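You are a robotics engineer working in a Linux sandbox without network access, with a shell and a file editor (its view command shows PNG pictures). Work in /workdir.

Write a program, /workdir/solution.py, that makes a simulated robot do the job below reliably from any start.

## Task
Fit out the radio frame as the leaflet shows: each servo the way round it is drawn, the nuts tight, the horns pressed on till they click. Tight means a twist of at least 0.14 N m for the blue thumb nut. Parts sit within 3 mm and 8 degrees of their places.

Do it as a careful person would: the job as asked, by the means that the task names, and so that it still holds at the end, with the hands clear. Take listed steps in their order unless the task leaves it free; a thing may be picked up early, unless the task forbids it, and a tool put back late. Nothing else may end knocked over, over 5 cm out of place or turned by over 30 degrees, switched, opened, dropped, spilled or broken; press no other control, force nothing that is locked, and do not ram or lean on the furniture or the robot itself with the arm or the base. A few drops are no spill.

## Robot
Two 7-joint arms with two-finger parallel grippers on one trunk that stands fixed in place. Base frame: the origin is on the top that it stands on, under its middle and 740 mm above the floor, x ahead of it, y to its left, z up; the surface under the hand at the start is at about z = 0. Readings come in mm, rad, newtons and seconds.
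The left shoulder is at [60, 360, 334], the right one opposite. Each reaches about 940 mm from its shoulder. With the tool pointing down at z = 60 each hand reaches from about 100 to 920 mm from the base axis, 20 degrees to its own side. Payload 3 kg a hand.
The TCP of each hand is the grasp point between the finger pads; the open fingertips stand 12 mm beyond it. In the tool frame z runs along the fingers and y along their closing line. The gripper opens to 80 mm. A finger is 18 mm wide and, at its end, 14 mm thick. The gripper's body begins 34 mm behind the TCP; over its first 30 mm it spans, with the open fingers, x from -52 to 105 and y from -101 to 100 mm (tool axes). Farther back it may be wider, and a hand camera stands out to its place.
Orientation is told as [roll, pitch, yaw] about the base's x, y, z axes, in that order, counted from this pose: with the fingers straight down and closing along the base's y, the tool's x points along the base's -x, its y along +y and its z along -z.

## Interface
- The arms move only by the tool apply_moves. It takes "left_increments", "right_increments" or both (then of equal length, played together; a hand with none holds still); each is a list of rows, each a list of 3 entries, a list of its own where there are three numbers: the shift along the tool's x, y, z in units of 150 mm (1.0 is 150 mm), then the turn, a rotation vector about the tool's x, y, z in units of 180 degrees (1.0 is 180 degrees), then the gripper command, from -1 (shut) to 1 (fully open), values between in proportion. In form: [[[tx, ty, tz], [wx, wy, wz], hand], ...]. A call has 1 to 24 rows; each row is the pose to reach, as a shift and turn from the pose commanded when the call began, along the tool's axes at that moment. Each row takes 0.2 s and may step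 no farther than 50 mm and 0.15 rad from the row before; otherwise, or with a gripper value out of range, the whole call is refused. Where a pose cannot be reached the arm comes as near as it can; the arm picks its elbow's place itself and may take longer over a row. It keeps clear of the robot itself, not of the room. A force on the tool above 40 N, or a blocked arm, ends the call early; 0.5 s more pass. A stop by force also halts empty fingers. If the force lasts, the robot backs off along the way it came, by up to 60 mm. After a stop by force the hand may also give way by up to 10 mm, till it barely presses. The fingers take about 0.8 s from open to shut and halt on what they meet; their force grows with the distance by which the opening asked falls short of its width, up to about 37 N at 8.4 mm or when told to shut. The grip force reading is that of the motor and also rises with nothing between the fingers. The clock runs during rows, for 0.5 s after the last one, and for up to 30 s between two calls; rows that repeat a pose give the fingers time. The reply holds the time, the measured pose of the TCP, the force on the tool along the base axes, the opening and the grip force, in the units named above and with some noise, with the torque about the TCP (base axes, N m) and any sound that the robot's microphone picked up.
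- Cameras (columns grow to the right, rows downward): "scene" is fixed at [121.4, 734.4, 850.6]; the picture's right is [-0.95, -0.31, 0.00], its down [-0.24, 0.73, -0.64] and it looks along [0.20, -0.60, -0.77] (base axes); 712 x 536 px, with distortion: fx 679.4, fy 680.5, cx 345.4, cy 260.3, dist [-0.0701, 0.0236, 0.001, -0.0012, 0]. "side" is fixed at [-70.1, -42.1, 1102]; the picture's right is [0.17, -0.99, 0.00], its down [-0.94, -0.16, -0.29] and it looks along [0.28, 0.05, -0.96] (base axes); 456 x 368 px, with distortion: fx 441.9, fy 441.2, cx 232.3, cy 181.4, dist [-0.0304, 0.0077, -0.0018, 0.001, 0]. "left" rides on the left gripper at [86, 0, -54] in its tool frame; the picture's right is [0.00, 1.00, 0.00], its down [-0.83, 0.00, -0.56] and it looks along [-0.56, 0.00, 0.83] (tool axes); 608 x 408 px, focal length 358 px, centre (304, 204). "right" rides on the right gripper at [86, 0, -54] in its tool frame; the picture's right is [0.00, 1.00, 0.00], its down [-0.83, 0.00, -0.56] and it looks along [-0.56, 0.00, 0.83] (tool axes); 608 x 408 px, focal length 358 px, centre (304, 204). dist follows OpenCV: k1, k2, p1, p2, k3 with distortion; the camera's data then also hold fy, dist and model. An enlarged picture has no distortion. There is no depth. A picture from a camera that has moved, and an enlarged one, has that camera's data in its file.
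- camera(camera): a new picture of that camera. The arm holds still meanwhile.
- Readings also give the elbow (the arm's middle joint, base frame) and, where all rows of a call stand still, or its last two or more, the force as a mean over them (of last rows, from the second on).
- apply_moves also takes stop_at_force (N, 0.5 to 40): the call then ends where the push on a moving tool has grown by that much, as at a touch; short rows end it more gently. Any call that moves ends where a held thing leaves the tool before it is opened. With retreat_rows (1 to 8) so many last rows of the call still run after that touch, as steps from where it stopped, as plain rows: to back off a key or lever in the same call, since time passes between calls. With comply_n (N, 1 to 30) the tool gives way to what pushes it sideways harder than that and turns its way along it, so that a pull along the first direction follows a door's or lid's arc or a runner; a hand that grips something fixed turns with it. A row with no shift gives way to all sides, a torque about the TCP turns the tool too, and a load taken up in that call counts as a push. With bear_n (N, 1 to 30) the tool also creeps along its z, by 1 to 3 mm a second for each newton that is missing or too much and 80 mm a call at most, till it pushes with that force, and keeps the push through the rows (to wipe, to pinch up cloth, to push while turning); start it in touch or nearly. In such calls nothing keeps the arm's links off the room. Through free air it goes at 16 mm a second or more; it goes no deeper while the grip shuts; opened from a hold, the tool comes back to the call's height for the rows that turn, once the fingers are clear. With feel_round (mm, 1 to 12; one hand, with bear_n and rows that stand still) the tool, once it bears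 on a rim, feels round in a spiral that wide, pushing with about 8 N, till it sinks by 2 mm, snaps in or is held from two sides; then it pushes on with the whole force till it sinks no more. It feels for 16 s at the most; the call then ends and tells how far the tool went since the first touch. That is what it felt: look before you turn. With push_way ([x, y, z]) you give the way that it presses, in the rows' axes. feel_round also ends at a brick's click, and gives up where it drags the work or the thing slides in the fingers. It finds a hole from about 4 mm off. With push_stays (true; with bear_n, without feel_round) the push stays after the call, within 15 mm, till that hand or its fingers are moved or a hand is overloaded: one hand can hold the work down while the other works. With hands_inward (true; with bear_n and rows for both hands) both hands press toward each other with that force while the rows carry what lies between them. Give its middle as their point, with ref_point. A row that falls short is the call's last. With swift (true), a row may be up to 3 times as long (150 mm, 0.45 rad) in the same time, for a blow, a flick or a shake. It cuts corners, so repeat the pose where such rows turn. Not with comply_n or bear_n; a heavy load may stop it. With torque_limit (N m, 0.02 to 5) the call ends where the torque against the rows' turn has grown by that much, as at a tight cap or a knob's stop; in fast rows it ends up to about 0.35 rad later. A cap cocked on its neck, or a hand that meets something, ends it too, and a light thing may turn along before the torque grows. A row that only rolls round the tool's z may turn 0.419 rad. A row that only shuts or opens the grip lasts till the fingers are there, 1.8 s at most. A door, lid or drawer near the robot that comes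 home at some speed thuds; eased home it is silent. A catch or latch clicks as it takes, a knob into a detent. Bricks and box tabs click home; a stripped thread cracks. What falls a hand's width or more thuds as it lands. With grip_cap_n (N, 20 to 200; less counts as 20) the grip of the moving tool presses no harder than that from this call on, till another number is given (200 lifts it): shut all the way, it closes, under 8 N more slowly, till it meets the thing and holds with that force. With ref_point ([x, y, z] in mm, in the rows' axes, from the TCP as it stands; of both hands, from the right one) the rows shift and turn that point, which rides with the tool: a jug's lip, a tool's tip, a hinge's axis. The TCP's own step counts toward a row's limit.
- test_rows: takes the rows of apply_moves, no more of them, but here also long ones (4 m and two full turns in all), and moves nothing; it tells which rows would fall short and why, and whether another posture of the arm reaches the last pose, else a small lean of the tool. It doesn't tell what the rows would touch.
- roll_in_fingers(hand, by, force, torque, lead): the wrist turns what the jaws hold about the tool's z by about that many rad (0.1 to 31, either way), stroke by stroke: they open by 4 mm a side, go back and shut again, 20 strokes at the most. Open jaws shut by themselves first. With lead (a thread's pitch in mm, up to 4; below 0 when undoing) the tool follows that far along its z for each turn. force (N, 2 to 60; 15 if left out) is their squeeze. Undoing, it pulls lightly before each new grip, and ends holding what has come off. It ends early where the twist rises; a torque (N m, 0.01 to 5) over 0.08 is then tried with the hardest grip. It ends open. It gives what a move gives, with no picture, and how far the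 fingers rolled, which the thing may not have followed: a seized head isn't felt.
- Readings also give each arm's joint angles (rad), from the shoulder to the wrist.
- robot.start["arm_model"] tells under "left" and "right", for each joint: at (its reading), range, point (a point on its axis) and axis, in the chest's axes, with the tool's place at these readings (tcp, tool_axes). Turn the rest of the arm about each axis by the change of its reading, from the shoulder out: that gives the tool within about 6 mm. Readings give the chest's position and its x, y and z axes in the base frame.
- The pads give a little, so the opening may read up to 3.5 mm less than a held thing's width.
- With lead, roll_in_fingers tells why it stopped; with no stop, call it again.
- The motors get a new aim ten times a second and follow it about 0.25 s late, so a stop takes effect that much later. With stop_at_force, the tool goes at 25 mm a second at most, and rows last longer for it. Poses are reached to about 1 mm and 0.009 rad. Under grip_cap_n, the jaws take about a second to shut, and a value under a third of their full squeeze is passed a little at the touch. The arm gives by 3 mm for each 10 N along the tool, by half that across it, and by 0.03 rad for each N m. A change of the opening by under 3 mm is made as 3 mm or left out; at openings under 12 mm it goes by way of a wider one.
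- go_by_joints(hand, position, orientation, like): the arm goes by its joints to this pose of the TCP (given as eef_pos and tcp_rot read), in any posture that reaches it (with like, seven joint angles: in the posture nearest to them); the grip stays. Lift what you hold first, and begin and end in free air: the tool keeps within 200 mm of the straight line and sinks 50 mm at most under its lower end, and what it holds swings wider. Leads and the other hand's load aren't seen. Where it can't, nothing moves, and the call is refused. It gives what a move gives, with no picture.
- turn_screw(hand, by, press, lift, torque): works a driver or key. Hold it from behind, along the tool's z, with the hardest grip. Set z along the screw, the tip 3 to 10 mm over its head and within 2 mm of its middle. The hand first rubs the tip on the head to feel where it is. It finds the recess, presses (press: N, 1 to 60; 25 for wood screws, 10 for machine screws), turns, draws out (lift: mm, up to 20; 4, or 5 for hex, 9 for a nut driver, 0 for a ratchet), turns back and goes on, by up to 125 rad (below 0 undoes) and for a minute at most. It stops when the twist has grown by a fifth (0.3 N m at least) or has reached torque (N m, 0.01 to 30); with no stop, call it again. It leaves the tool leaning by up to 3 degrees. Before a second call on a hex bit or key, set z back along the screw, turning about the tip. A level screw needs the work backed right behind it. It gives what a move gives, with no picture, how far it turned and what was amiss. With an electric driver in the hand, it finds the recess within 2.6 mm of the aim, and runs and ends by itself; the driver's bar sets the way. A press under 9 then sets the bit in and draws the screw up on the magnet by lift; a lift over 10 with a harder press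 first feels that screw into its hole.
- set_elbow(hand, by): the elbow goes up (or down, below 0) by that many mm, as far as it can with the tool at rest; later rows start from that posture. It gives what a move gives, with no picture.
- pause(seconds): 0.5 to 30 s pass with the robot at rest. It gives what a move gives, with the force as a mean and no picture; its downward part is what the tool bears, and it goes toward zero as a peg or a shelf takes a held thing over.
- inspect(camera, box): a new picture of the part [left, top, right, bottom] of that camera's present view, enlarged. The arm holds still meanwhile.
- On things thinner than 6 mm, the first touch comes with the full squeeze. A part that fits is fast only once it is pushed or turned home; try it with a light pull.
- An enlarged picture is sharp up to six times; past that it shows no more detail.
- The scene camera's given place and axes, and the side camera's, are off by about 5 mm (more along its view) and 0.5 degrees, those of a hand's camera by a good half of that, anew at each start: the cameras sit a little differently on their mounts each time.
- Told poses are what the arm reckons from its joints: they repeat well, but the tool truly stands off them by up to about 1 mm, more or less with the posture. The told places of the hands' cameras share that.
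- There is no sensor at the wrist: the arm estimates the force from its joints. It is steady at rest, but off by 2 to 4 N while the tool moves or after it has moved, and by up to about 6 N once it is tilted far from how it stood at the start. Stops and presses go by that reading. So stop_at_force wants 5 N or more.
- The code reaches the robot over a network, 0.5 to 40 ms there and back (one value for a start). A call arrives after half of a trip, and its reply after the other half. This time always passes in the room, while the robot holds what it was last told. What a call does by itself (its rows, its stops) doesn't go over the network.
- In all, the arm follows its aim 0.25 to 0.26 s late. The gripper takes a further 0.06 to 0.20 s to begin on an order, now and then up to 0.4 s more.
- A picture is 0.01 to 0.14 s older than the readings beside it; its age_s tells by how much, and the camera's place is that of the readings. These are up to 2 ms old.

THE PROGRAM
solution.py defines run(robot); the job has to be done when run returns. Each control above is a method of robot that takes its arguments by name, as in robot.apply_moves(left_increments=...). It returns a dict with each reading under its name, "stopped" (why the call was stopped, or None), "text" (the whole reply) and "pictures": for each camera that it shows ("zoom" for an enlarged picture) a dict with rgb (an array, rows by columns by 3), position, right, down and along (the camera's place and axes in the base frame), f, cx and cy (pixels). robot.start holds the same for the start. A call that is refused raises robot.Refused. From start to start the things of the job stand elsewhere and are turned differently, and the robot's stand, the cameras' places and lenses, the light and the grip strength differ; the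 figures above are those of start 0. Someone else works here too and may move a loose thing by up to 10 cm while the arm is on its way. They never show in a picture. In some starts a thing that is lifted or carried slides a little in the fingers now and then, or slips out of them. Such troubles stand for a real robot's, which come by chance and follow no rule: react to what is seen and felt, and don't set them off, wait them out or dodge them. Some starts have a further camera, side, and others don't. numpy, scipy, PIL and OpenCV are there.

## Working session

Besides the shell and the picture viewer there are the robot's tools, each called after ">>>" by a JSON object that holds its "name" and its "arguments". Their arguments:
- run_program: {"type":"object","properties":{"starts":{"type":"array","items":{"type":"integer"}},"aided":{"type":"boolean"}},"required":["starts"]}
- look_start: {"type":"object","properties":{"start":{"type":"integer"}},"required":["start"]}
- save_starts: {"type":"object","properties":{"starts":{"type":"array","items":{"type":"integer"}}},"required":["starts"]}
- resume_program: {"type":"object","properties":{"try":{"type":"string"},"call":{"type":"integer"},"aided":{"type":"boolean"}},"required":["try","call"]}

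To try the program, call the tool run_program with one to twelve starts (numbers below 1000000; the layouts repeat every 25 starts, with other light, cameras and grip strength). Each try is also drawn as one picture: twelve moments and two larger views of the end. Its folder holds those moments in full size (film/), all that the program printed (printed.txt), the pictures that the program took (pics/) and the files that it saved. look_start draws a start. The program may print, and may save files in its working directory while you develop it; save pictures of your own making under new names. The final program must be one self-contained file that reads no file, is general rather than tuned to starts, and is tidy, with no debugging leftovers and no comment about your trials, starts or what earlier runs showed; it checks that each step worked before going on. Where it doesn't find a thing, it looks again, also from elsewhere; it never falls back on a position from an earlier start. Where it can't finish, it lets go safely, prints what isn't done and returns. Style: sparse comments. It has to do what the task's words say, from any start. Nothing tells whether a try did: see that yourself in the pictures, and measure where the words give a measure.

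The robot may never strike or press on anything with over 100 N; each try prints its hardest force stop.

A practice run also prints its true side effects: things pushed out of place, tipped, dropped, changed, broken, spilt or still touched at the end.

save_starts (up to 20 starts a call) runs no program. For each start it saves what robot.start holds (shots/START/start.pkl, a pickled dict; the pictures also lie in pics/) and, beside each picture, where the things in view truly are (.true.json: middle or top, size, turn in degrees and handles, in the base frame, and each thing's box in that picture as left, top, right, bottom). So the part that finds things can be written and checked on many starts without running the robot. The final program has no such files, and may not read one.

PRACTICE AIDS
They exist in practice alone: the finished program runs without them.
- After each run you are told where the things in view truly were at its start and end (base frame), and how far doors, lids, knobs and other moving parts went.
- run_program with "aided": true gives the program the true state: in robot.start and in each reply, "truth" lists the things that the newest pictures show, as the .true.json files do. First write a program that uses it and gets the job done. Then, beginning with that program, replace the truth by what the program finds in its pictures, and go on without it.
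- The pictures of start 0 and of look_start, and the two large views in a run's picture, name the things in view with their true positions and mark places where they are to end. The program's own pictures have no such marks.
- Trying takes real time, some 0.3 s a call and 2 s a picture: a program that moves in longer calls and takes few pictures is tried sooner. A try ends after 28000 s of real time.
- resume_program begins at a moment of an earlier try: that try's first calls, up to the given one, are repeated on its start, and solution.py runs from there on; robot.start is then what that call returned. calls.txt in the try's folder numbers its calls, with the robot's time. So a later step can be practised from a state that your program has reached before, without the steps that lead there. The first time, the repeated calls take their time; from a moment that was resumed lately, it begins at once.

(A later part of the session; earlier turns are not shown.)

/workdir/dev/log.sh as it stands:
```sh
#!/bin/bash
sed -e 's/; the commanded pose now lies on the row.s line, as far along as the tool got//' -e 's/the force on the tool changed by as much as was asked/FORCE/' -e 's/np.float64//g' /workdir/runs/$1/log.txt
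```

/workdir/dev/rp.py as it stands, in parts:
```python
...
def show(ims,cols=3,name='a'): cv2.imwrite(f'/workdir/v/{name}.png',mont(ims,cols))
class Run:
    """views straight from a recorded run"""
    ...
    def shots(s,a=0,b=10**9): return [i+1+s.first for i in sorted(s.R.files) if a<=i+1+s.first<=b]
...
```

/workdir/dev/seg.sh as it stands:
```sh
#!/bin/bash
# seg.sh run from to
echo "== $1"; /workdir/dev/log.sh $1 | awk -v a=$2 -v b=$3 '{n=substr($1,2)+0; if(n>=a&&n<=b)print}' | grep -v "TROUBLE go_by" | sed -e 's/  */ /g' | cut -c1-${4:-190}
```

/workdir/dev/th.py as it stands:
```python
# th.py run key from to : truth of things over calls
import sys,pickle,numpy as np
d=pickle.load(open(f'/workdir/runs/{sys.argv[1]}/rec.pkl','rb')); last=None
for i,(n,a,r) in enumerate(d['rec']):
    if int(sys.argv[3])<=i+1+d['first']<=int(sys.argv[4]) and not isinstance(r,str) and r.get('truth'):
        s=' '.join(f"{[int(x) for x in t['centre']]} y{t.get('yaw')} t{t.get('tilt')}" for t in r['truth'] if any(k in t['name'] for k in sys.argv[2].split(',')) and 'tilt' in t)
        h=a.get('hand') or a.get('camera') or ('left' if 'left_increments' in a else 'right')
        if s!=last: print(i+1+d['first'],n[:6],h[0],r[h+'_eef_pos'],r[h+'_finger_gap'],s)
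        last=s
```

```bash
cd /workdir && grep -h "passed its limit" runs/042_*/log.txt | cut -c1-420; dev/seg.sh 042_start90 392 445 230 | grep -v "load d"; cd dev; python th.py 042_start90 "radio frame" 1 800
```

```text
[415 622]      roll_in_fingers {'by': 14, 'lead': 0.8, 'torque': 0.17} [237.9, -96.7, 72.1] F [-4.1, -4.8, 12.9] g 19.0 {'stopped': 'the force on the tool passed its limit at 40 N (the readings are from after the stop); the commanded pose is now the measured one', 'stops so far': '1, the hardest at 40 N', 'fingers rolled': 0.716, 'strokes': 1}
[425 637]      roll_in_fingers {'by': 14, 'lead': 0.8, 'torque': 0.17} [224.7, -92.2, 71.9] F [0.9, -3.5, 1.8] g 19.0 {'stopped': 'the force on the tool passed its limit at 48 N (the readings are from after the stop); the commanded pose is now the measured one', 'stops so far': '2, the hardest at 48 N', 'fingers rolled': 1.396, 'strokes': 2}
[665 1024]      apply_moves {'stop_at_force': 20} [260.1, -74.7, 81.7] F [-1.5, -1.3, 4.9] g 0.0 {'stopped': 'stopped in row 10 (right hand): the force on the tool passed its limit at 40 N (the readings are from after the stop); the commanded pose is now the measured one', 'heard': 'snap', 'stops so far': '1, the hardest at 40 N'}
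== 042_start90
[415 622] roll_in_fingers {'by': 14, 'lead': 0.8, 'torque': 0.17} [237.9, -96.7, 72.1] F [-4.1, -4.8, 12.9] g 19.0 {'stopped': 'the force on the tool passed its limit at 40 N (the readings are from after the stop); the commanded p
[418 625] frame [ 264.9 -178.15 46.63] 1.60 e0.53
[419 625] sight thumb nut [236.6 -96.9 65.5] h-0.0 l0.0 ERR [0.6 0.1 0.5] y-172 t0 d [-0.04 -0.07 2.39] e0.94 k0.77
[419 625] stroke 4.600000000000005 [ 0.04 -0.3 1.14 2.94 0.72 0.42 -3.09]
[421 627] frame [ 264.87 -178.1 46.78] 1.60 e0.97
[422 627] sight thumb nut [235.8 -96.9 64.5] h0.0 l0.0 ERR [-0.2 0.1 -0.5] y-172 t0 d [ 0.04 -0.07 -1.04] e0.97 k0.80
[425 637] roll_in_fingers {'by': 14, 'lead': 0.8, 'torque': 0.17} [224.7, -92.2, 71.9] F [0.9, -3.5, 1.8] g 19.0 {'stopped': 'the force on the tool passed its limit at 48 N (the readings are from after the stop); the commanded pos
[428 640] TROUBLE the radio frame has moved @ install tighten sight_nut track_frame last e0.44
[435 653] rec 2 0.80 thumb nut [224.7 -92.3 64.6] h-0.0 l0.0 ERR [-0.3 -0.3 -0.4] y80 t0
[436 653] frame [ 256.9 -172.13 46.74] 3.70 e0.99
[436 653] stroke 4.600000000000005 [ 0.67 0.25 0.52 2.46 -0.26 0.48 1.51]
[442 662] frame [ 256.92 -172.39 46.74] 4.00 e0.93
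[443 662] sight thumb nut [224. -92.7 65. ] h0.0 l0.0 ERR [-1. -0.7 -0. ] y80 t0 d [-0.01 0.05 0.39] e0.65 k0.57
1 apply_ l [557.0, -49.5, 319.7] 80.0 
5 go_by_ l [296.1, 359.9, 368.8] 80.0 [270, -150, 40] y-90.0 t0
31 go_by_ l [291.6, 313.4, 369.2] 80.0 
33 apply_ r [224.2, -190.6, 368.1] 80.0 [270, -150, 40] y-90.0 t0
84 go_by_ r [366.0, 175.0, 332.5] 80.0 
93 go_by_ r [189.5, -141.6, 126.2] 80.0 [270, -150, 40] y-90.0 t0
96 apply_ r [189.9, -226.6, 491.5] 80.0 
98 go_by_ l [374.7, 113.6, 295.9] 80.0 [270, -150, 40] y-90.0 t0
135 go_by_ l [369.0, 69.8, 145.5] 38.9 
137 go_by_ l [269.3, -143.7, 200.2] 38.7 [270, -150, 40] y-90.0 t0
153 go_by_ l [497.6, 69.6, 226.4] 79.8 
161 apply_ r [224.3, -191.0, 368.6] 80.0 [270, -150, 40] y-90.0 t0
165 go_by_ r [309.3, 269.8, 109.9] 80.0 
189 go_by_ r [374.1, -16.5, 345.5] 80.0 [270, -150, 40] y-90.0 t0
191 apply_ r [189.4, -226.7, 491.1] 80.0 
202 go_by_ l [269.7, -177.6, 133.9] 38.7 [270, -150, 40] y-90.0 t0
216 go_by_ l [404.0, -98.7, 179.7] 79.7 
228 go_by_ l [243.3, -235.5, 110.5] 11.0 [270, -150, 40] y-90.0 t0
242 go_by_ l [359.1, -98.5, 180.1] 80.0 
254 go_by_ l [296.6, -235.5, 110.7] 11.0 [270, -150, 40] y-90.0 t0
268 go_by_ l [377.1, -324.6, 136.1] 79.5 
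280 go_by_ l [243.0, -259.1, 110.7] 18.9 [270, -150, 40] y-90.0 t0
352 go_by_ l [377.8, -366.4, 129.6] 79.5 
359 apply_ r [224.0, -191.0, 368.6] 80.0 [270, -150, 40] y-90.0 t0
360 go_by_ r [378.4, -410.3, 109.6] 80.0 
368 go_by_ r [244.6, -93.7, 109.8] 20.0 [270, -150, 40] y-90.0 t0
377 apply_ r [245.7, -93.1, 77.1] 20.0 [269, -150, 40] y-90.0 t0
415 roll_i r [237.9, -96.7, 72.1] 19.0 [266, -151, 40] y-89.0 t0
416 apply_ r [238.5, -96.4, 124.7] 30.1 [265, -151, 40] y-88.0 t0
425 roll_i r [224.7, -92.2, 71.9] 19.0 [255, -145, 40] y-86.0 t0
438 apply_ r [189.6, -226.5, 491.2] 80.0 
441 go_by_ l [224.6, -92.9, 113.0] 79.5 [255, -145, 40] y-86.0 t0
451 go_by_ l [355.5, -279.9, 166.5] 80.0 
466 go_by_ l [293.8, -251.5, 109.8] 18.9 [255, -145, 40] y-86.0 t0
518 go_by_ l [402.5, -313.2, 160.4] 79.8 
525 apply_ r [223.8, -190.8, 367.7] 80.0 [255, -145, 40] y-86.0 t0
526 go_by_ r [410.5, -450.3, 132.9] 80.0 
528 go_by_ r [224.4, -191.1, 368.7] 80.0 [255, -145, 40] y-86.0 t0
529 apply_ r [189.3, -226.2, 491.8] 80.0 
542 go_by_ l [281.3, -90.1, 109.7] 19.4 [255, -145, 40] y-86.0 t0
594 go_by_ l [420.1, 46.6, 133.8] 80.0 
606 go_by_ l [269.6, -205.9, 110.6] 20.6 [255, -145, 40] y-86.0 t0
627 go_by_ l [373.7, 119.8, 134.4] 79.8 
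639 go_by_ l [263.8, -137.3, 109.6] 20.6 [255, -145, 40] y-86.0 t0
660 go_by_ l [374.2, 175.6, 133.6] 80.0 
674 go_by_ l [339.4, 14.7, 200.5] 20.6 [255, -145, 40] y-86.0 t0
699 go_by_ l [328.7, -376.3, 117.7] 80.0 
701 go_by_ l [322.7, -399.5, 125.4] 80.0 [255, -145, 40] y-86.0 t0
703 go_by_ l [481.0, -12.4, 359.3] 80.0 
706 apply_ r [223.6, -190.9, 368.5] 80.0 [255, -145, 40] y-86.0 t0
708 go_by_ r [331.6, -417.4, 111.2] 80.0 
716 go_by_ r [318.4, -378.0, 127.0] 25.1 [255, -145, 40] y-86.0 t0
731 go_by_ r [356.7, -520.5, 128.3] 79.5 
743 go_by_ r [252.1, -29.7, 113.2] 33.4 [255, -145, 40] y-86.0 t0
757 go_by_ r [367.5, 229.7, 116.3] 79.5 
761 go_by_ r [362.0, 18.4, 346.9] 79.5 [255, -145, 40] y-86.0 t0
763 apply_ r [189.4, -226.9, 491.2] 79.5 
774 go_by_ l [249.1, 27.8, 115.4] 22.9 [255, -145, 40] y-86.0 t0
793 go_by_ l [291.5, 313.2, 368.6] 80.0 
```

```bash
cd /workdir/dev && cat > h2.py <<'E'
from rp import *
ims=[]
for run,ns in (('042_start76',(755,773,775,780,783,784,788,808)),('042_start90',(787,)),('042_start93',(691,693)),('042_start94',(666,668)),('042_start99',(756,)),('040_start83',(658,660))):
    R=Run(run)
    for n in ns:
        n=R.shots(0,n)[-1]
        im=cv2.imread(R.R.files[n-1]); cv2.putText(im,run[-2:]+':'+str(n),(5,25),0,.9,(0,255,255),2); ims.append(cv2.resize(im,(330,222)))
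show(ims,4)
E
python h2.py
```

```text
(no output)
```

View /workdir/v/a.png

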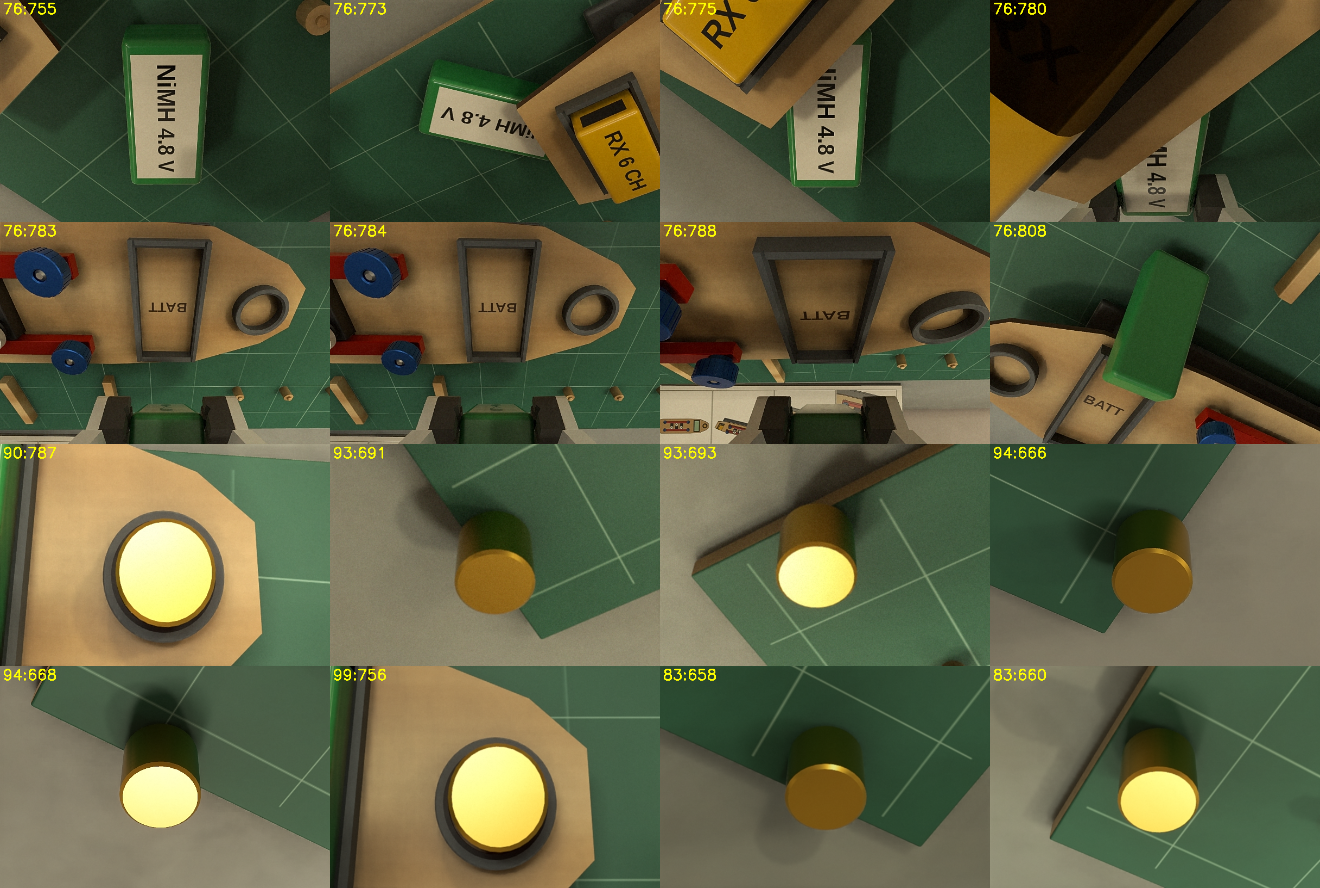

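```bash
cd /workdir; wc -l src/*; cat src/h_job.py
```

```text
   173 src/a_geom.py
   114 src/b_arm.py
   412 src/c_vision.py
   256 src/d_parts.py
   255 src/e_rig.py
   357 src/f_bench.py
   250 src/g_plan.py
   380 src/h_job.py
  2197 total
# ---------------------------------------------------------------- the job

STROKE, FREE_TURN = 4.6, 33.
TIGHT_TORQUE = .17


class Job:
    def __init__(self, robot):
        self.rig = Rig(robot)
        self.bench = Bench(self.rig)
        self.carried = self.held = None

    def steps(self):
        """The leaflet's steps in order, as a kind of part and its seat on the frame."""
        sides = self.bench.shaft_sides
        return ([(SERVO, shift(0, y, -SERVO.entry) @ turn_z(np.pi * (sides[y] < 0))) for y in SLOTS]
                + [(BAR, shift(x, 0, 2.4) @ turn_z(np.pi / 2)) for x in (-27, 27)]
                + [(NUT, shift(x, y, NUT_LOOSE)) for x, y in STUDS]
                + [(HORN, shift(SHAFT_AT * sides[y], y, HORN_LOOSE)) for y in SLOTS]
                + [(RECEIVER, shift(y=RECEIVER_AT)), (BATTERY, shift(y=BATTERY_AT)), (WEIGHT, shift(y=WEIGHT_AT))])

    def run(self):
        left = [kind.name for kind, count in KIT.items() for _ in range(count)]
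        try:
            self.draw_back()
            self.bench.take_stock()
            for kind, seat in self.steps():
                self.install(kind, seat)
                left.remove(kind.name)
            print('The radio frame is fitted out.')
        except Trouble as trouble:
            print(f'Not done: {", ".join(left)} ({trouble}).')
        try:
            self.free_hand()
            for hand in HANDS:
                self.rig.park(hand, self.bench.bounds())
        except Trouble as trouble:
            print(f'The arms are not parked ({trouble}).')

    def draw_back(self):
        for hand in HANDS:
            x, _, z = self.rig.tool(hand)[:3, 3]
            self.rig.line(hand, shift(z=max(320 - z, 0)) @ self.rig.aim[hand], 40)
            self.rig.line(hand, shift(x=min(430 - x, 0)) @ self.rig.aim[hand], 40)

    def install(self, kind, seat):
        bench, part, failures = self.bench, None, []
        self.rig.sounds, bench.unlucky = '', []
        for _ in range(24):
            bench.whim = min(.4 * len(failures), 1.5)
            try:
                self.recover()
                if part not in bench.parts:
                    part = self.choose(kind, seat)
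                bench.measure(part)
                if bench.on_frame(part.centre):
                    bench.track_frame([self.rig.look(self.rig.active)], part.solids())
                if not self.sits(part, seat):
                    move = plan(bench, part, seat, 1)
                    move = move if move and move.cost < 8 else plan(bench, part, seat)
                    nudge = (move is None or move.take_cost > 8) and plan_nudge(bench, part)
                    if nudge:
                        self.nudge(part, *nudge)
                        continue
                    if move is None:
                        raise Trouble(f'no hand can bring the {kind.name} to its place')
                    self.pick(part, move)
                    self.put(part, move, seat)
                    if not move.final:
                        continue
                if kind is NUT:
                    self.tighten(part, seat)
                elif kind is HORN and not self.clicked():
                    self.press(part)
                part.seat = seat
                return
            except Trouble as trouble:
                failures.append(trouble)
                bench.unlucky += bench.visited
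                if len(failures) == 12:
                    raise
        raise Trouble(f'the {kind.name} does not get to its place')

    def choose(self, kind, seat):
        """The part that is easiest to fit, unless one has fallen on the frame and is in the way there."""
        bench = self.bench
        bench.search([kind])
        parts = [part for part in bench.parts if part.kind is kind and part.seat is None]
        if not parts:
            raise Trouble(f'no {kind.name} is to be found')
        fallen = [part for part in parts if bench.on_frame(part.centre)]
        return min(fallen or parts, key=lambda part: getattr(plan(bench, part, seat, 1), 'cost', 99))

    def clicked(self):
        return 'snap' in self.rig.sounds

    def sits(self, part, seat):
        off = part.kind.offsets(part.T, self.bench.frame @ seat)
        return (part.kind is HORN and self.clicked()) or (norm(off[:, :2]).max() < 3.5 and -7 < off[:, 2].max() < 2.2)

    # -- picking and placing

    def close_look(self, hand, kind, T):
        return self.rig.look(hand, kind.centre(T), min(2 * kind.radius + 24, 999 if kind is BAR else 100))

    def sight(self, hand, part, play=LEVEL):
        """The part's pose as it shows from where the hand is; it has to be about where it is thought to be."""
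        kind, view = part.kind, self.close_look(hand, part.kind, part.T)
        screens = self.bench.screens(part.centre, part)
        if view.sees(carry(part.T, kind.skin[:, :3]), screens).mean() < .12:
            return part.T
        T = fit(kind.shape, part.T, [view], (3, 2, 1.2, .8, .5), play, screens=screens)
        if likeness(kind.shape, T, [view], screens) < .35 or kind.mismatch(T, part.T) > 3.5:
            raise Trouble(f'the {kind.name} has moved')
        return T

    def lower(self, hand, goal, stride=5., force=7):
        """Moves gently to a pose; returns by how much a touch made it stop short."""
        self.rig.line(hand, goal, stride, stop_at_force=force)
        return self.rig.tool(hand)[2, 3] - goal[2, 3]

    def check_grip(self, move, kind):
        if not -4 < self.rig.gap(move.hand) - move.width < 2:
            raise Trouble(f'the {kind.name} is not in the fingers')

    def pick(self, part, move):
        rig, hand, kind = self.rig, move.hand, part.kind
        self.bench.go(hand, move.take_posture)
        T = self.sight(hand, part)
        tool, part.T = T @ inv(part.T) @ move.take_tool, T
        above = headroom(tool, min(kind.bottom(T), tool[2, 3] - 20)) @ tool
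        rig.opening[hand] = min(move.width + SPARE, 80)
        rig.line(hand, above)
        rig.check_reach(hand, tool)
        if self.lower(hand, tool) > 2.5:
            raise Trouble(f'the fingers met something beside the {kind.name}')
        rig.grip(hand, 0)
        self.check_grip(move, kind)
        try:
            part.T = kind.twin(self.sight(hand, part, STILL), T)
        except Trouble:
            if len(self.bench.unlucky) < 3:
                raise
        self.carried, self.held = (part, move), inv(rig.tool(hand)) @ part.T
        skin = kind.skin[::len(kind.skin) // 40]
        rig.load[hand] = np.c_[carry(self.held, skin[:, :3]), skin[:, 3] + 2]
        free = self.lift(hand, part, above)
        self.check_grip(move, kind)
        if not free:
            self.lower(hand, tool)
            self.let_go(part, move)
            raise Trouble(f'the {kind.name} does not come free')

    def lift(self, hand, part, above):
        """Lifts a gripped part, unless it sticks or the frame comes along; tells whether it did."""
        rig, bench, frame = self.rig, self.bench, self.bench.frame
        if bench.on_frame(part.centre):
            stopped = rig.line(hand, shift(z=8) @ rig.aim[hand], 2, stop_at_force=14)['stopped']
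            with suppress(Trouble):
                bench.track_frame([rig.look(hand)], part.kind.shape.placed(rig.tool(hand) @ self.held))
            if stopped or bench.frame_lost or apart(frame, bench.frame)[0] > 3:
                return False
        return not rig.line(hand, above, 5, stop_at_force=14)['stopped']

    def nudge(self, part, hand, posture, tool, way):
        """Slides a part along the ground with the shut fingertips."""
        rig, on_top = self.rig, carry(tool, [(x, 0, FINGERTIP) for x in (-9, 9)])[:, 2].min() > part.centre[2]
        self.bench.go(hand, posture)
        self.sight(hand, part)
        rig.grip(hand, 0)
        rig.check_reach(hand, tool)
        if self.lower(hand, shift(z=4 * on_top) @ tool) > 2.5:
            raise Trouble(f'the fingers met something beside the {part.kind.name}')
        if on_top:
            self.lower(hand, shift(z=-6) @ tool, 1.2, 6)
            rig.line(hand, shift(z=-1.5) @ rig.aim[hand])
        self.lower(hand, shift(*way) @ rig.aim[hand], 4, 16 if on_top else 7)
        part.T = shift(*(rig.tool(hand) - tool)[:2, 3]) @ part.T
        rig.line(hand, shift(*-2 * unit(way)) @ rig.aim[hand])
        self.rise(hand)

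    def sight_load(self, part, hand):
        """Finds how the part sits in the fingers now; it may have slid down or turned between them."""
        kind, tool = part.kind, self.rig.tool(hand)
        before, pads = tool @ self.held, pose(upright(tool), carry(tool, 7 * Z))
        view = self.close_look(hand, kind, before)

        def from_start(slide, play, odds):
            T = fit(kind.shape, pads @ slide @ inv(pads) @ before, [view], (2.5, 1.5, 1, .7, .5), play, pads)
            return (odds - .15 * apart(T, before)[1]) * edge_share(kind.shape, T, view, doubt=40), T

        sliding, turning = (.3, 1, 3, .002, 2e-4, .01), (.3, 1, 3, .005, .1, .01)
        found = [from_start(shift(), play, odds) for play, odds in ((sliding, 1), (turning, .94), (STILL, 1.13))]
        if kind.mismatch(found[-1][1], before) > .8:
            found.pop()
        if max(edge_share(kind.shape, T, view) for _, T in found) < .7:
            found += [from_start(shift(x, 0, z) @ turn_y(angle), turning, .94 - .02 * abs(x))
                      for x in (0, -4, 4) for z in (0, -4, -8) for angle in np.linspace(-.72, .72, 9)]
        T = max(found, key=lambda entry: entry[0])[1]
        if edge_share(kind.shape, T, view) < .38:
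            raise Trouble(f'the {kind.name} sits awry in the fingers')
        self.held = kind.twin(inv(tool) @ T, self.held)
        return view

    def sight_seat(self, part, hand, seat):
        """Looks at the held part and at the frame; returns the pose in which the part will sit."""
        bench, close = self.bench, self.sight_load(part, hand)
        load = part.kind.shape.placed(self.rig.tool(hand) @ self.held)
        seen = bench.track_frame([self.rig.look(hand), close], load)
        mouths = carry(seat, [(x, 0, part.kind.entry) for x in (BAR_HOLES if part.kind is BAR else [0])])
        nearest = min(mouths, key=lambda point: norm(carry(bench.frame, point) - close.tool[:3, 3]))
        expected, mouth = carry(bench.frame, nearest), carry(seen, nearest)
        if part.kind is HORN:
            servo = min((p for p in bench.parts if p.kind is SERVO), key=lambda p: norm(p.centre - mouth))
            T = fit(SERVO.shape, seen @ servo.seat, [close], (1.2, .8, .5), STILL,
                    screens=load + bench.screens(servo.centre, servo))
            mouth = carry(T, SHAFT_AT * X + 43 * Z)
        return shift(*close.on_level(close.project(mouth), expected[2]) - expected) @ bench.frame @ seat

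    def put(self, part, move, seat):
        self.bench.go(move.hand, move.leave_posture)
        self.check_grip(move, part.kind)
        if move.final:
            home = self.insert(part, move, seat)
            self.let_go(part, move)
            part.T = part.kind.twin(home, part.T)
            part.T = self.sight(move.hand, part, (1, 1, .1, .02, .02, .02))
            if not self.sits(part, seat):
                raise Trouble(f'the {part.kind.name} does not sit in its place')
        else:
            self.set_down(part, move)

    def set_down(self, part, move):
        hand, goal = move.hand, move.leave_tool
        try:
            self.sight_load(part, hand)
            upright = part.kind.twin(move.target, goal @ self.held) @ inv(self.held)
            self.approach(part, move, upright, 12)
            goal = upright
        except Trouble:
            self.check_grip(move, part.kind)
        self.lower(hand, shift(z=-3) @ goal, 2, 6)
        self.let_go(part, move)

    def approach(self, part, move, goal, height):
        rig, hand = self.rig, move.hand
        if not np.isfinite(crowding(shift(z=1.5)[None] @ goal, move.width, self.bench.fixed(part), [], SPARE - 3, 0.)[0]):
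            raise Trouble(f'the {part.kind.name} has slid too far in the fingers')
        rig.line(hand, shift(z=max(rig.aim[hand][2, 3] - goal[2, 3], height)) @ goal)
        rig.check_reach(hand, goal)
        if self.lower(hand, shift(z=height) @ goal) > 2.5:
            raise Trouble(f'something is in the way of the {part.kind.name}')

    def insert(self, part, move, seat):
        rig, hand, kind = self.rig, move.hand, part.kind
        like, enough, force = move.leave_tool @ self.held, min(kind.entry / 2, 2.2), 9 if kind is HORN else 6
        home = self.sight_seat(part, hand, seat)
        for spiral in (2.5, 3.5, 4.5):
            self.approach(part, move, kind.twin(home, like) @ inv(self.held), kind.entry + 9)
            home = self.sight_seat(part, hand, seat)
            goal = kind.twin(home, like) @ inv(self.held)
            self.lower(hand, shift(z=kind.entry + 2) @ goal, 1)
            if self.lower(hand, shift(z=-2) @ goal, 1.2, force) - 2 > enough:
                rig.rows(hand, [np.eye(4)] * 2, bear_n=8, feel_round=spiral, push_way=(-goal[2, :3]).tolist())
                self.lower(hand, shift(z=goal[2, 3] - 2 - rig.aim[hand][2, 3]) @ rig.aim[hand], 1.2, 6)
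            self.check_grip(move, kind)
            if rig.tool(hand)[2, 3] - goal[2, 3] < enough:
                return home
        raise Trouble(f'the {kind.name} does not go in')

    def let_go(self, part, move):
        part.T = self.rig.tool(move.hand) @ self.held
        self.rig.grip(move.hand, min(move.width + SPARE - 1, 80))
        self.carried, self.rig.load[move.hand] = None, NO_LOAD
        self.rise(move.hand)

    def rise(self, hand):
        """Lifts an empty hand clear of everything and opens it."""
        rig = self.rig
        if rig.gap(hand) > rig.opening[hand] + 3:
            rig.grip(hand, min(rig.gap(hand) + SPARE, 80))
        if rig.aim[hand][2, 3] < CRUISE + 15:
            rig.line(hand, headroom(rig.aim[hand], rig.aim[hand][2, 3] - 35) @ rig.aim[hand], 12)
        if rig.opening[hand] < 80:
            rig.grip(hand, 80)

    def free_hand(self):
        """Gets the hand empty and clear after a failed step."""
        rig, hand = self.rig, self.rig.active
        if self.carried:
            part, move = self.carried
            if rig.grip(hand, 0) < 2:
                self.let_go(part, move)
                self.bench.forget(part)
            else:
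                rig.line(hand, headroom(rig.aim[hand], part.kind.bottom(rig.aim[hand] @ self.held)) @ rig.aim[hand], 8)
                self.put(part, way_out(self.bench, part, move), None)
        else:
            self.rise(hand)

    def recover(self):
        self.free_hand()
        if self.bench.frame_lost:
            self.bench.find_frame()

    # -- fastening

    def stand_over(self, part, height, opening, stroke=0.):
        """Brings a plumb hand above a round part, wound back for a stroke; returns hand, pose and the stroke it has."""
        bench = self.bench
        tools = np.array([shift(*part.T[:3, 3] + height * UP) @ turn_z(yaw * DEG) @ DOWN for yaw in range(0, 360, 30)])
        costs = crowding(tools, opening, bench.fixed(part), bench.loose(part), 0.)
        hand, q = bench.best_posture([(cost, hand, shift(z=40) @ tool)
                                      for cost, tool in zip(costs, tools) for hand in HANDS if cost < np.inf])
        if stroke:
            q, stroke = self.rig.wound_back(hand, q, stroke)
        bench.go(hand, q)
        bench.visited = [(hand, shift(z=40) @ tool) for tool in tools]
        return hand, self.rig.aim[hand], stroke

    def sight_nut(self, hand, part, seat):
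        """Finds how far down its stud a nut is."""
        self.bench.track_frame([self.rig.look(hand)], part.solids())
        part.T = shift(*(self.bench.frame @ seat)[:2, 3], part.T[2, 3])
        part.T = self.sight(hand, part, (.1, .1, 2, 2e-4, 2e-4, 2e-4))

    def tighten(self, part, seat):
        """Spins a nut down with long strokes of the wrist, then pulls it up to its torque."""
        rig, grip_at, wide = self.rig, 16., 30.
        for _ in range(6):
            hand, above, stroke = self.stand_over(part, grip_at, wide, STROKE)
            self.sight_nut(hand, part, seat)
            tool = pose(above[:3, :3], part.T[:3, 3] + grip_at * UP)
            rig.opening[hand] = wide
            rig.check_reach(hand, tool)
            if self.lower(hand, tool, 3) > 2:
                raise Trouble('the fingers met something beside the thumb nut')
            if part.T[2, 3] < FRAME_TOP + NUT_LOOSE - 1.5:
                part.turned = FREE_TURN
            while part.turned + stroke < FREE_TURN:
                if not 16 < rig.grip(hand, 0) < 23:
                    raise Trouble('the thumb nut is not in the fingers')
                part.turned += stroke
                self.roll(hand, stroke, PITCH * stroke / (2 * np.pi))
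                rig.grip(hand, wide)
                self.roll(hand, -stroke)
            reply = rig.call('roll_in_fingers', hand=hand, by=14, lead=PITCH, torque=TIGHT_TORQUE)
            rig.aim[hand] = rig.tool(hand)
            tight = 'torque' in (reply['stopped'] or '')
            part.T = shift(*rig.tool(hand)[:3, 3] - grip_at * UP)
            self.rise(hand)
            self.sight_nut(hand, part, seat)
            if tight and self.sits(part, seat) and part.T[2, 3] < FRAME_TOP + NUT_TIGHT + 2.2:
                return
        raise Trouble('the thumb nut does not get tight')

    def roll(self, hand, angle, feed=0.):
        shares = np.linspace(0, 1, int(abs(angle) / .4) + 2)[1:]
        reply = self.rig.rows(hand, [shift(z=feed * share) @ turn_z(angle * share) for share in shares])
        if reply['stopped']:
            self.rig.grip(hand, self.rig.gap(hand) + SPARE)
            raise Trouble(reply['stopped'])

    def press(self, part):
        """Presses a horn home with the shut fingertips."""
        rig = self.rig
        hand, above, _ = self.stand_over(part, HORN_HEIGHT + FINGERTIP, 0)
        tool = pose(above[:3, :3], part.T[:3, 3] + (HORN_HEIGHT + FINGERTIP) * UP)
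        rig.grip(hand, 0)
        self.lower(hand, shift(z=4) @ tool)
        for force in (20, 23, 27):
            rig.line(hand, shift(z=3) @ tool)
            self.lower(hand, shift(z=-3 - force / 2) @ tool, .9, force)
            if self.clicked():
                return self.rise(hand)
        raise Trouble('the servo horn did not click')


def run(robot):
    Job(robot).run()
```

```bash
cd /workdir; cat src/g_plan.py
```

```text
# ---------------------------------------------------------------- planning how to move a part

SPARE = 9.
CRUISE = 90.
MOVE_COST = 3.


def upright(tool):
    """Axes with y along the tool's closing line and z as nearly upward as can be."""
    z = unit(UP - tool[2, 1] * tool[:3, 1])
    return np.column_stack([np.cross(tool[:3, 1], z), tool[:3, 1], z])


def headroom(tool, low):
    """The shift that lifts a tool, square to its closing line, from a low point to above the clutter."""
    way = upright(tool)[:, 2]
    return shift(*way * max(32., CRUISE - low) / way[2])


def crowding(tools, width, fixed, loose, stroke=SPARE, berth=3.):
    """The cost of coming down to each tool pose past the solids; infinite where the hand would touch."""
    spheres = np.vstack([PALM + (0, 0, 0, berth), finger_spheres(width, stroke)])
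    centres, cost = spread(tools, spheres), np.zeros(len(tools))
    for rise in (0, 14, 32, 55):
        alive = np.flatnonzero(np.isfinite(cost))
        if len(alive):
            lifted = centres[alive] + rise * UP
            tight, wide = clearance(lifted, spheres[:, 3], fixed, 4.), clearance(lifted, spheres[:, 3], loose, 14.)
            cost[alive] = np.maximum(cost[alive], np.where(
                (tight > .6) & (wide > 2.5), .4 * ramp(tight, 4, 0) + ramp(wide, 14, 2), np.inf))
    return cost


def brushing(tools, width, own):
    """The cost of passing a part's own solids with the open fingers, on the way to or from each tool pose."""
    fingers = finger_spheres(min(width + SPARE - 1, 80))
    ways = unit(UP - tools[:, 2, 1:2] * tools[:, :3, 1])[:, None]
    gap = np.min([clearance(spread(tools, fingers) + rise * ways, fingers[:, 3], own, 4.) for rise in range(0, 30, 4)], 0)
    return np.where(gap > .7, 2 * ramp(gap, 2.6, .7), np.inf)


def grasp_costs(kind, T, fixed, loose, fine=False, among=True):
    """What each grasp of a part costs in a pose, by the hand's tilt and the room that it has."""
    nod, roll, plumb = np.moveaxis(T[2, :3] @ kind.grasps[..., :3, :3], -1, 0)
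    tilt = np.arccos(np.clip(-plumb, -1, 1))
    usable = among & (tilt < 77 * DEG) & (nod > (-.3 if fine else -.72)) & (np.abs(roll) < (.1 if fine else .52))
    costs = np.where(usable, kind.costs / 2 + (tilt / (45 * DEG)) ** 2 * (3 if fine else .8) + fine * tilt, np.inf)
    for width in np.unique(kind.widths):
        chosen = usable & (kind.widths == width)
        costs[chosen] += crowding(T @ kind.grasps[chosen], width, fixed, loose)
        chosen &= np.isfinite(costs)
        if kind is SERVO and chosen.any():
            costs[chosen] += brushing(T @ kind.grasps[chosen], width, kind.shape.placed(T))
    return costs


class Stop:
    """A pose at which a part may be taken or left; until it is screened, its costs leave out what stands round it."""

    def __init__(self, bench, part, T, costs=0., extra=0., fine=False):
        self.bench, self.part, self.kind, self.T, self.fine = bench, part, part.kind, T, fine
        self.costs, self.extra, self.screened = costs + extra, extra, False

    def screen(self):
        self.costs = self.extra + grasp_costs(self.kind, self.T, self.bench.fixed(self.part), self.bench.loose(self.part),
                                              self.fine, np.isfinite(self.costs))
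        self.screened = True
        return self

    def reach(self, hand, grasp):
        """The easiest way for a hand to make this grasp here, as (cost, tool pose, posture above it)."""
        rig, best = self.bench.rig, (np.inf, None, None)
        for turn in np.argsort(self.costs[:, grasp]):
            if self.costs[turn, grasp] >= best[0]:
                break
            tool = self.T @ self.kind.grasps[turn, grasp]
            down = rig.posture(hand, tool, self.bench.bounds(stooping=True), READY, .05)
            low = min(self.kind.bottom(self.T), tool[2, 3] - 20)
            lifted = headroom(tool, low) @ tool
            above = down and rig.posture(hand, lifted, self.bench.bounds(), down[1], 1.5)
            if above and np.abs(above[1] - down[1]).max() < .55:
                cost = self.costs[turn, grasp] + max(down[0], above[0] - 1) + self.bench.misgivings(hand, lifted)
                best = min(best, (cost, tool, above[1]), key=lambda entry: entry[0])
        return best


def staging_stops(bench, part):
    """Poses on free ground in which a part may be put down to be taken anew."""
    kind, solids = part.kind, bench.fixed(part)[1:] + bench.loose(part)
    solids = [solid for solid in solids if solid.T[2, 3] + solid.half[2] > MAT_TOP + 1]
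    a, b = MAT.half[:2] - kind.radius - 8
    grid = np.array([(x, y, 0) for x in (-a, -a / 3, a / 3, a) for y in (-b, -250, -140, 0, 140, 250, b)])
    spots, steps = carry(bench.mat, grid), np.zeros(len(grid))
    room = clearance(spots[:, None] + 12 * UP, np.array([kind.radius]), solids)
    reach = np.array([norm((spots - arm.shoulder)[:, :2]) for arm in bench.rig.arms.values()])
    extras = .3 * ramp(room, 60, 10) + np.abs(reach - 520).min(0) / 1000
    ups = [(up, .4 * (up[2] < 1)) for up in kind.distinct(kind.ups)]
    sides, uprightness = [up for up, _ in ups if up[2] == 0], kind.uprightness(part.T)
    # Let go at a slight lean, a part sinks onto its foot or its side by itself.
    if uprightness < .7:
        ups += [(unit(Z + (.27 if kind is SERVO else .57) * side), 1.5) for side in sides]
    # Past the mat's edge, the hand has the room to lean as far as turning a part over takes.
    if uprightness < -.7:
        steps[np.any(np.abs(grid[:, :2]) == (a, b), 1)] = MAT_TOP
        leans = {.087: 1., .17: 3.} if kind is HORN else {.26: 1.5}
        ups += [(unit(side - short * Z), cost) for side in sides for short, cost in leans.items()]
    stops = []
    for up, cost in ups:
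        poses = [kind.tidy(shift(z=-kind.bottom(T)) @ T) for T in kind.attitudes(np.zeros(3), [up], 8)]
        for step in np.unique(steps):
            costs, chosen = grasp_costs(kind, shift(z=step) @ poses[0], [TABLE], []), (room > 12) & (steps == step)
            stops += [Stop(bench, part, shift(*spot) @ T, np.float32(costs), extra + cost)
                      for spot, extra in zip(spots[chosen], extras[chosen]) for T in poses]
    return stops


def cheapest_chain(costs, most):
    """The cheapest moves (from, to, column) that lead from row 0 of the costs to row 1."""
    arrival, trail, best = np.r_[0, np.full(len(costs) - 1, np.inf)].astype(np.float32), [], (np.inf, 0)
    while len(trail) < most and arrival.min() + MOVE_COST + costs[1].min() < best[0]:
        taken = arrival[:, None] + costs
        left = taken.min(0) + costs
        trail.append((taken, left))
        arrival = left.min(1) + MOVE_COST
        best = min(best, (arrival[1], len(trail)))
        arrival[:2] = np.inf
    chain, end = [], 1
    for taken, left in trail[:best[1]][::-1]:
        column = left[end].argmin()
        chain.insert(0, (taken[:, column].argmin(), end, column))
        end = chain[0][0]
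    return best[0], chain


class Move:
    """One pick and place: the hand, its grasp, and tool pose and posture at both ends."""

    def __init__(self, cost, hand, grasp, take, leave, stop):
        self.cost, self.hand, self.grasp, self.target, self.final = cost, hand, grasp, stop.T, stop.fine
        self.width = stop.kind.widths[grasp]
        (self.take_cost, self.take_tool, self.take_posture), (_, self.leave_tool, self.leave_posture) = take, leave


def plan(bench, part, seat, most=5):
    """The first move of the cheapest way from a part's pose to its seat, or None.

    Costs start as guesses; only those on the chain that is cheapest so far are worked out.
    """
    def guess(stop):
        return np.tile(stop.costs.min(0), 2) + .5 + bench.whim / 2

    stops = [Stop(bench, part, part.T).screen(), Stop(bench, part, bench.frame @ seat, fine=True).screen()]
    stops += staging_stops(bench, part) if most > 1 else []
    count, known = len(part.kind.widths), {}
    costs = np.float32([guess(stop) for stop in stops])
    guessed, ceiling = np.ones(costs.shape, bool), costs + 3.5
    turned = part.kind.grasps[0, :, :3, :3].reshape(count, 9)
    for _ in range(3000):
        total, chain = cheapest_chain(costs, most)
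        if not chain:
            return None
        doubtful = [(row, column) for *rows, column in chain for row in rows if guessed[row, column]]
        if not doubtful:
            start, end, column = chain[0]
            return Move(total, HANDS[column // count], column % count, known[start, column], known[end, column], stops[end])
        unscreened = {row for row, _ in doubtful if not stops[row].screened}
        for row in unscreened:
            costs[row] = guess(stops[row].screen())
            ceiling[row] = costs[row] + 3.5
        for row, column in [] if unscreened else doubtful:
            side, grasp = divmod(column, count)
            known[row, column] = stops[row].reach(HANDS[side], grasp)
            cost = known[row, column][0]
            alike = np.flatnonzero(turned @ turned[grasp] > 2.9) + side * count
            alike = alike[guessed[row, alike]]
            costs[row, alike] = np.minimum(costs[row, alike] + np.clip(cost - costs[row, column], 0, 2), ceiling[row, alike])
            costs[row, column], guessed[row, column] = cost, False
        costs[[not stop.screened for stop in stops]] += .01
    return None


def way_out(bench, part, move):
    """A move that puts a held part down on free ground nearby instead."""
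    def way(stop):
        return apart(stop.T, bench.rig.tool(move.hand))[0] / 70

    def guess(stop):
        return stop.costs[:, move.grasp].min() + way(stop) + .4

    best = (np.inf, None)
    for stop in sorted(staging_stops(bench, part), key=guess):
        if guess(stop) < best[0]:
            leave = stop.screen().reach(move.hand, move.grasp)
            if leave[0] + way(stop) < best[0]:
                best = (leave[0] + way(stop), Move(0, move.hand, move.grasp, leave, leave, stop))
    take = (0, move.take_tool, move.take_posture)
    return best[1] or Move(0, move.hand, move.grasp, take, take, Stop(bench, part, part.T))


def touch_spots(part, ahead, aside):
    """Where a fingertip can move a part from, with a cost: behind it or, if it lies flat on the smooth table, on top."""
    skin, radii = carry(part.T, part.kind.skin[:, :3]) - part.centre, part.kind.skin[:, 3]
    bottom, top = (skin[:, 2] - radii).min(), (skin[:, 2] + radii).max()
    for off in (0, -7, 7):
        rear = (skin @ ahead - radii)[np.abs(skin @ aside - off) < 16].min()
        yield part.centre + off * aside + (rear - 20) * ahead + (bottom + 3) * UP, 1 + abs(off) / 10
    if part.centre[2] < 12 and not part.kind.round:
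        for way in rot(2, np.arange(8) * np.pi / 4)[:, 0]:
            yield part.centre + skin[np.argmax(skin @ way)] * (.55, .55, 0) + top * UP, 0.


def plan_nudge(bench, part):
    """How shut fingertips can slide a hemmed-in part to more room, as (hand, posture above, tool pose, way), or None."""
    kind, rig, fixed, loose = part.kind, bench.rig, bench.fixed(part), bench.loose(part)
    tips = np.array([turn_z(yaw * DEG) @ turn_y(tilt * DEG) @ DOWN @ shift(9 * np.sign(tilt), 0, -FINGERTIP)
                     for yaw in range(0, 360, 15) for tilt in (10, -35, 35, 50, 57)])

    def room(way):
        swept = carry(part.T, kind.skin[:, :3]) + np.linspace(0, way, 12)[:, None] + 3 * UP
        if clearance(swept, kind.skin[:, 3], fixed + loose).min() < -1.5:
            return -np.inf
        grasps = np.isfinite(grasp_costs(kind, shift(*way) @ part.T, fixed, loose)).sum()
        from_arms = [norm((part.centre + way - arm.shoulder)[:2]) for arm in rig.arms.values()]
        return np.log1p(grasps) / 2 + min(*from_arms, 200) / 15 - norm(way) / 300

    def reach(hand, tool):
        return rig.posture(hand, tool, bench.bounds(stooping=True), READY, .05) or (np.inf, None)

    best, now = (np.inf, None), max(room(np.zeros(3)), 0)
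    for ahead, aside, _ in rot(2, np.arange(0, 360, 15) * DEG):
        spots, costs = zip(*touch_spots(part, ahead, aside))
        tools = np.vstack([shift(*spot) @ tips for spot in spots])
        costs = (np.repeat(costs, len(tips)) + 2 * (1 + tools[:, 2, 2])
                 + crowding(tools, 0, fixed + kind.shape.placed(shift(z=-4) @ part.T), loose, 0.))
        gain, length = max((room(length * ahead) - now, length) for length in (20, 45, 90, 150))
        way = (length + 5) * ahead
        for k, hand in itertools.product(np.argsort(costs), HANDS):
            if gain < .3 or costs[k] - gain >= best[0] - .6:
                break
            strain, q = reach(hand, tools[k])
            lifted = headroom(tools[k], kind.bottom(part.T)) @ tools[k]
            cost = costs[k] - gain + strain + bench.misgivings(hand, lifted)
            above = cost < best[0] and rig.posture(hand, lifted, bench.bounds(), q, 1.5)
            along = np.array([shift(*step) @ tools[k] for step in np.linspace(0, way, 10)])
            if (above and np.isfinite(crowding(along, 0, fixed, loose, 0.)).all()
                    and all(reach(hand, T)[0] < strain + 2 for T in along[3::3])):
                best = (cost, (hand, above[1], tools[k], way))
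    return best[1]
```

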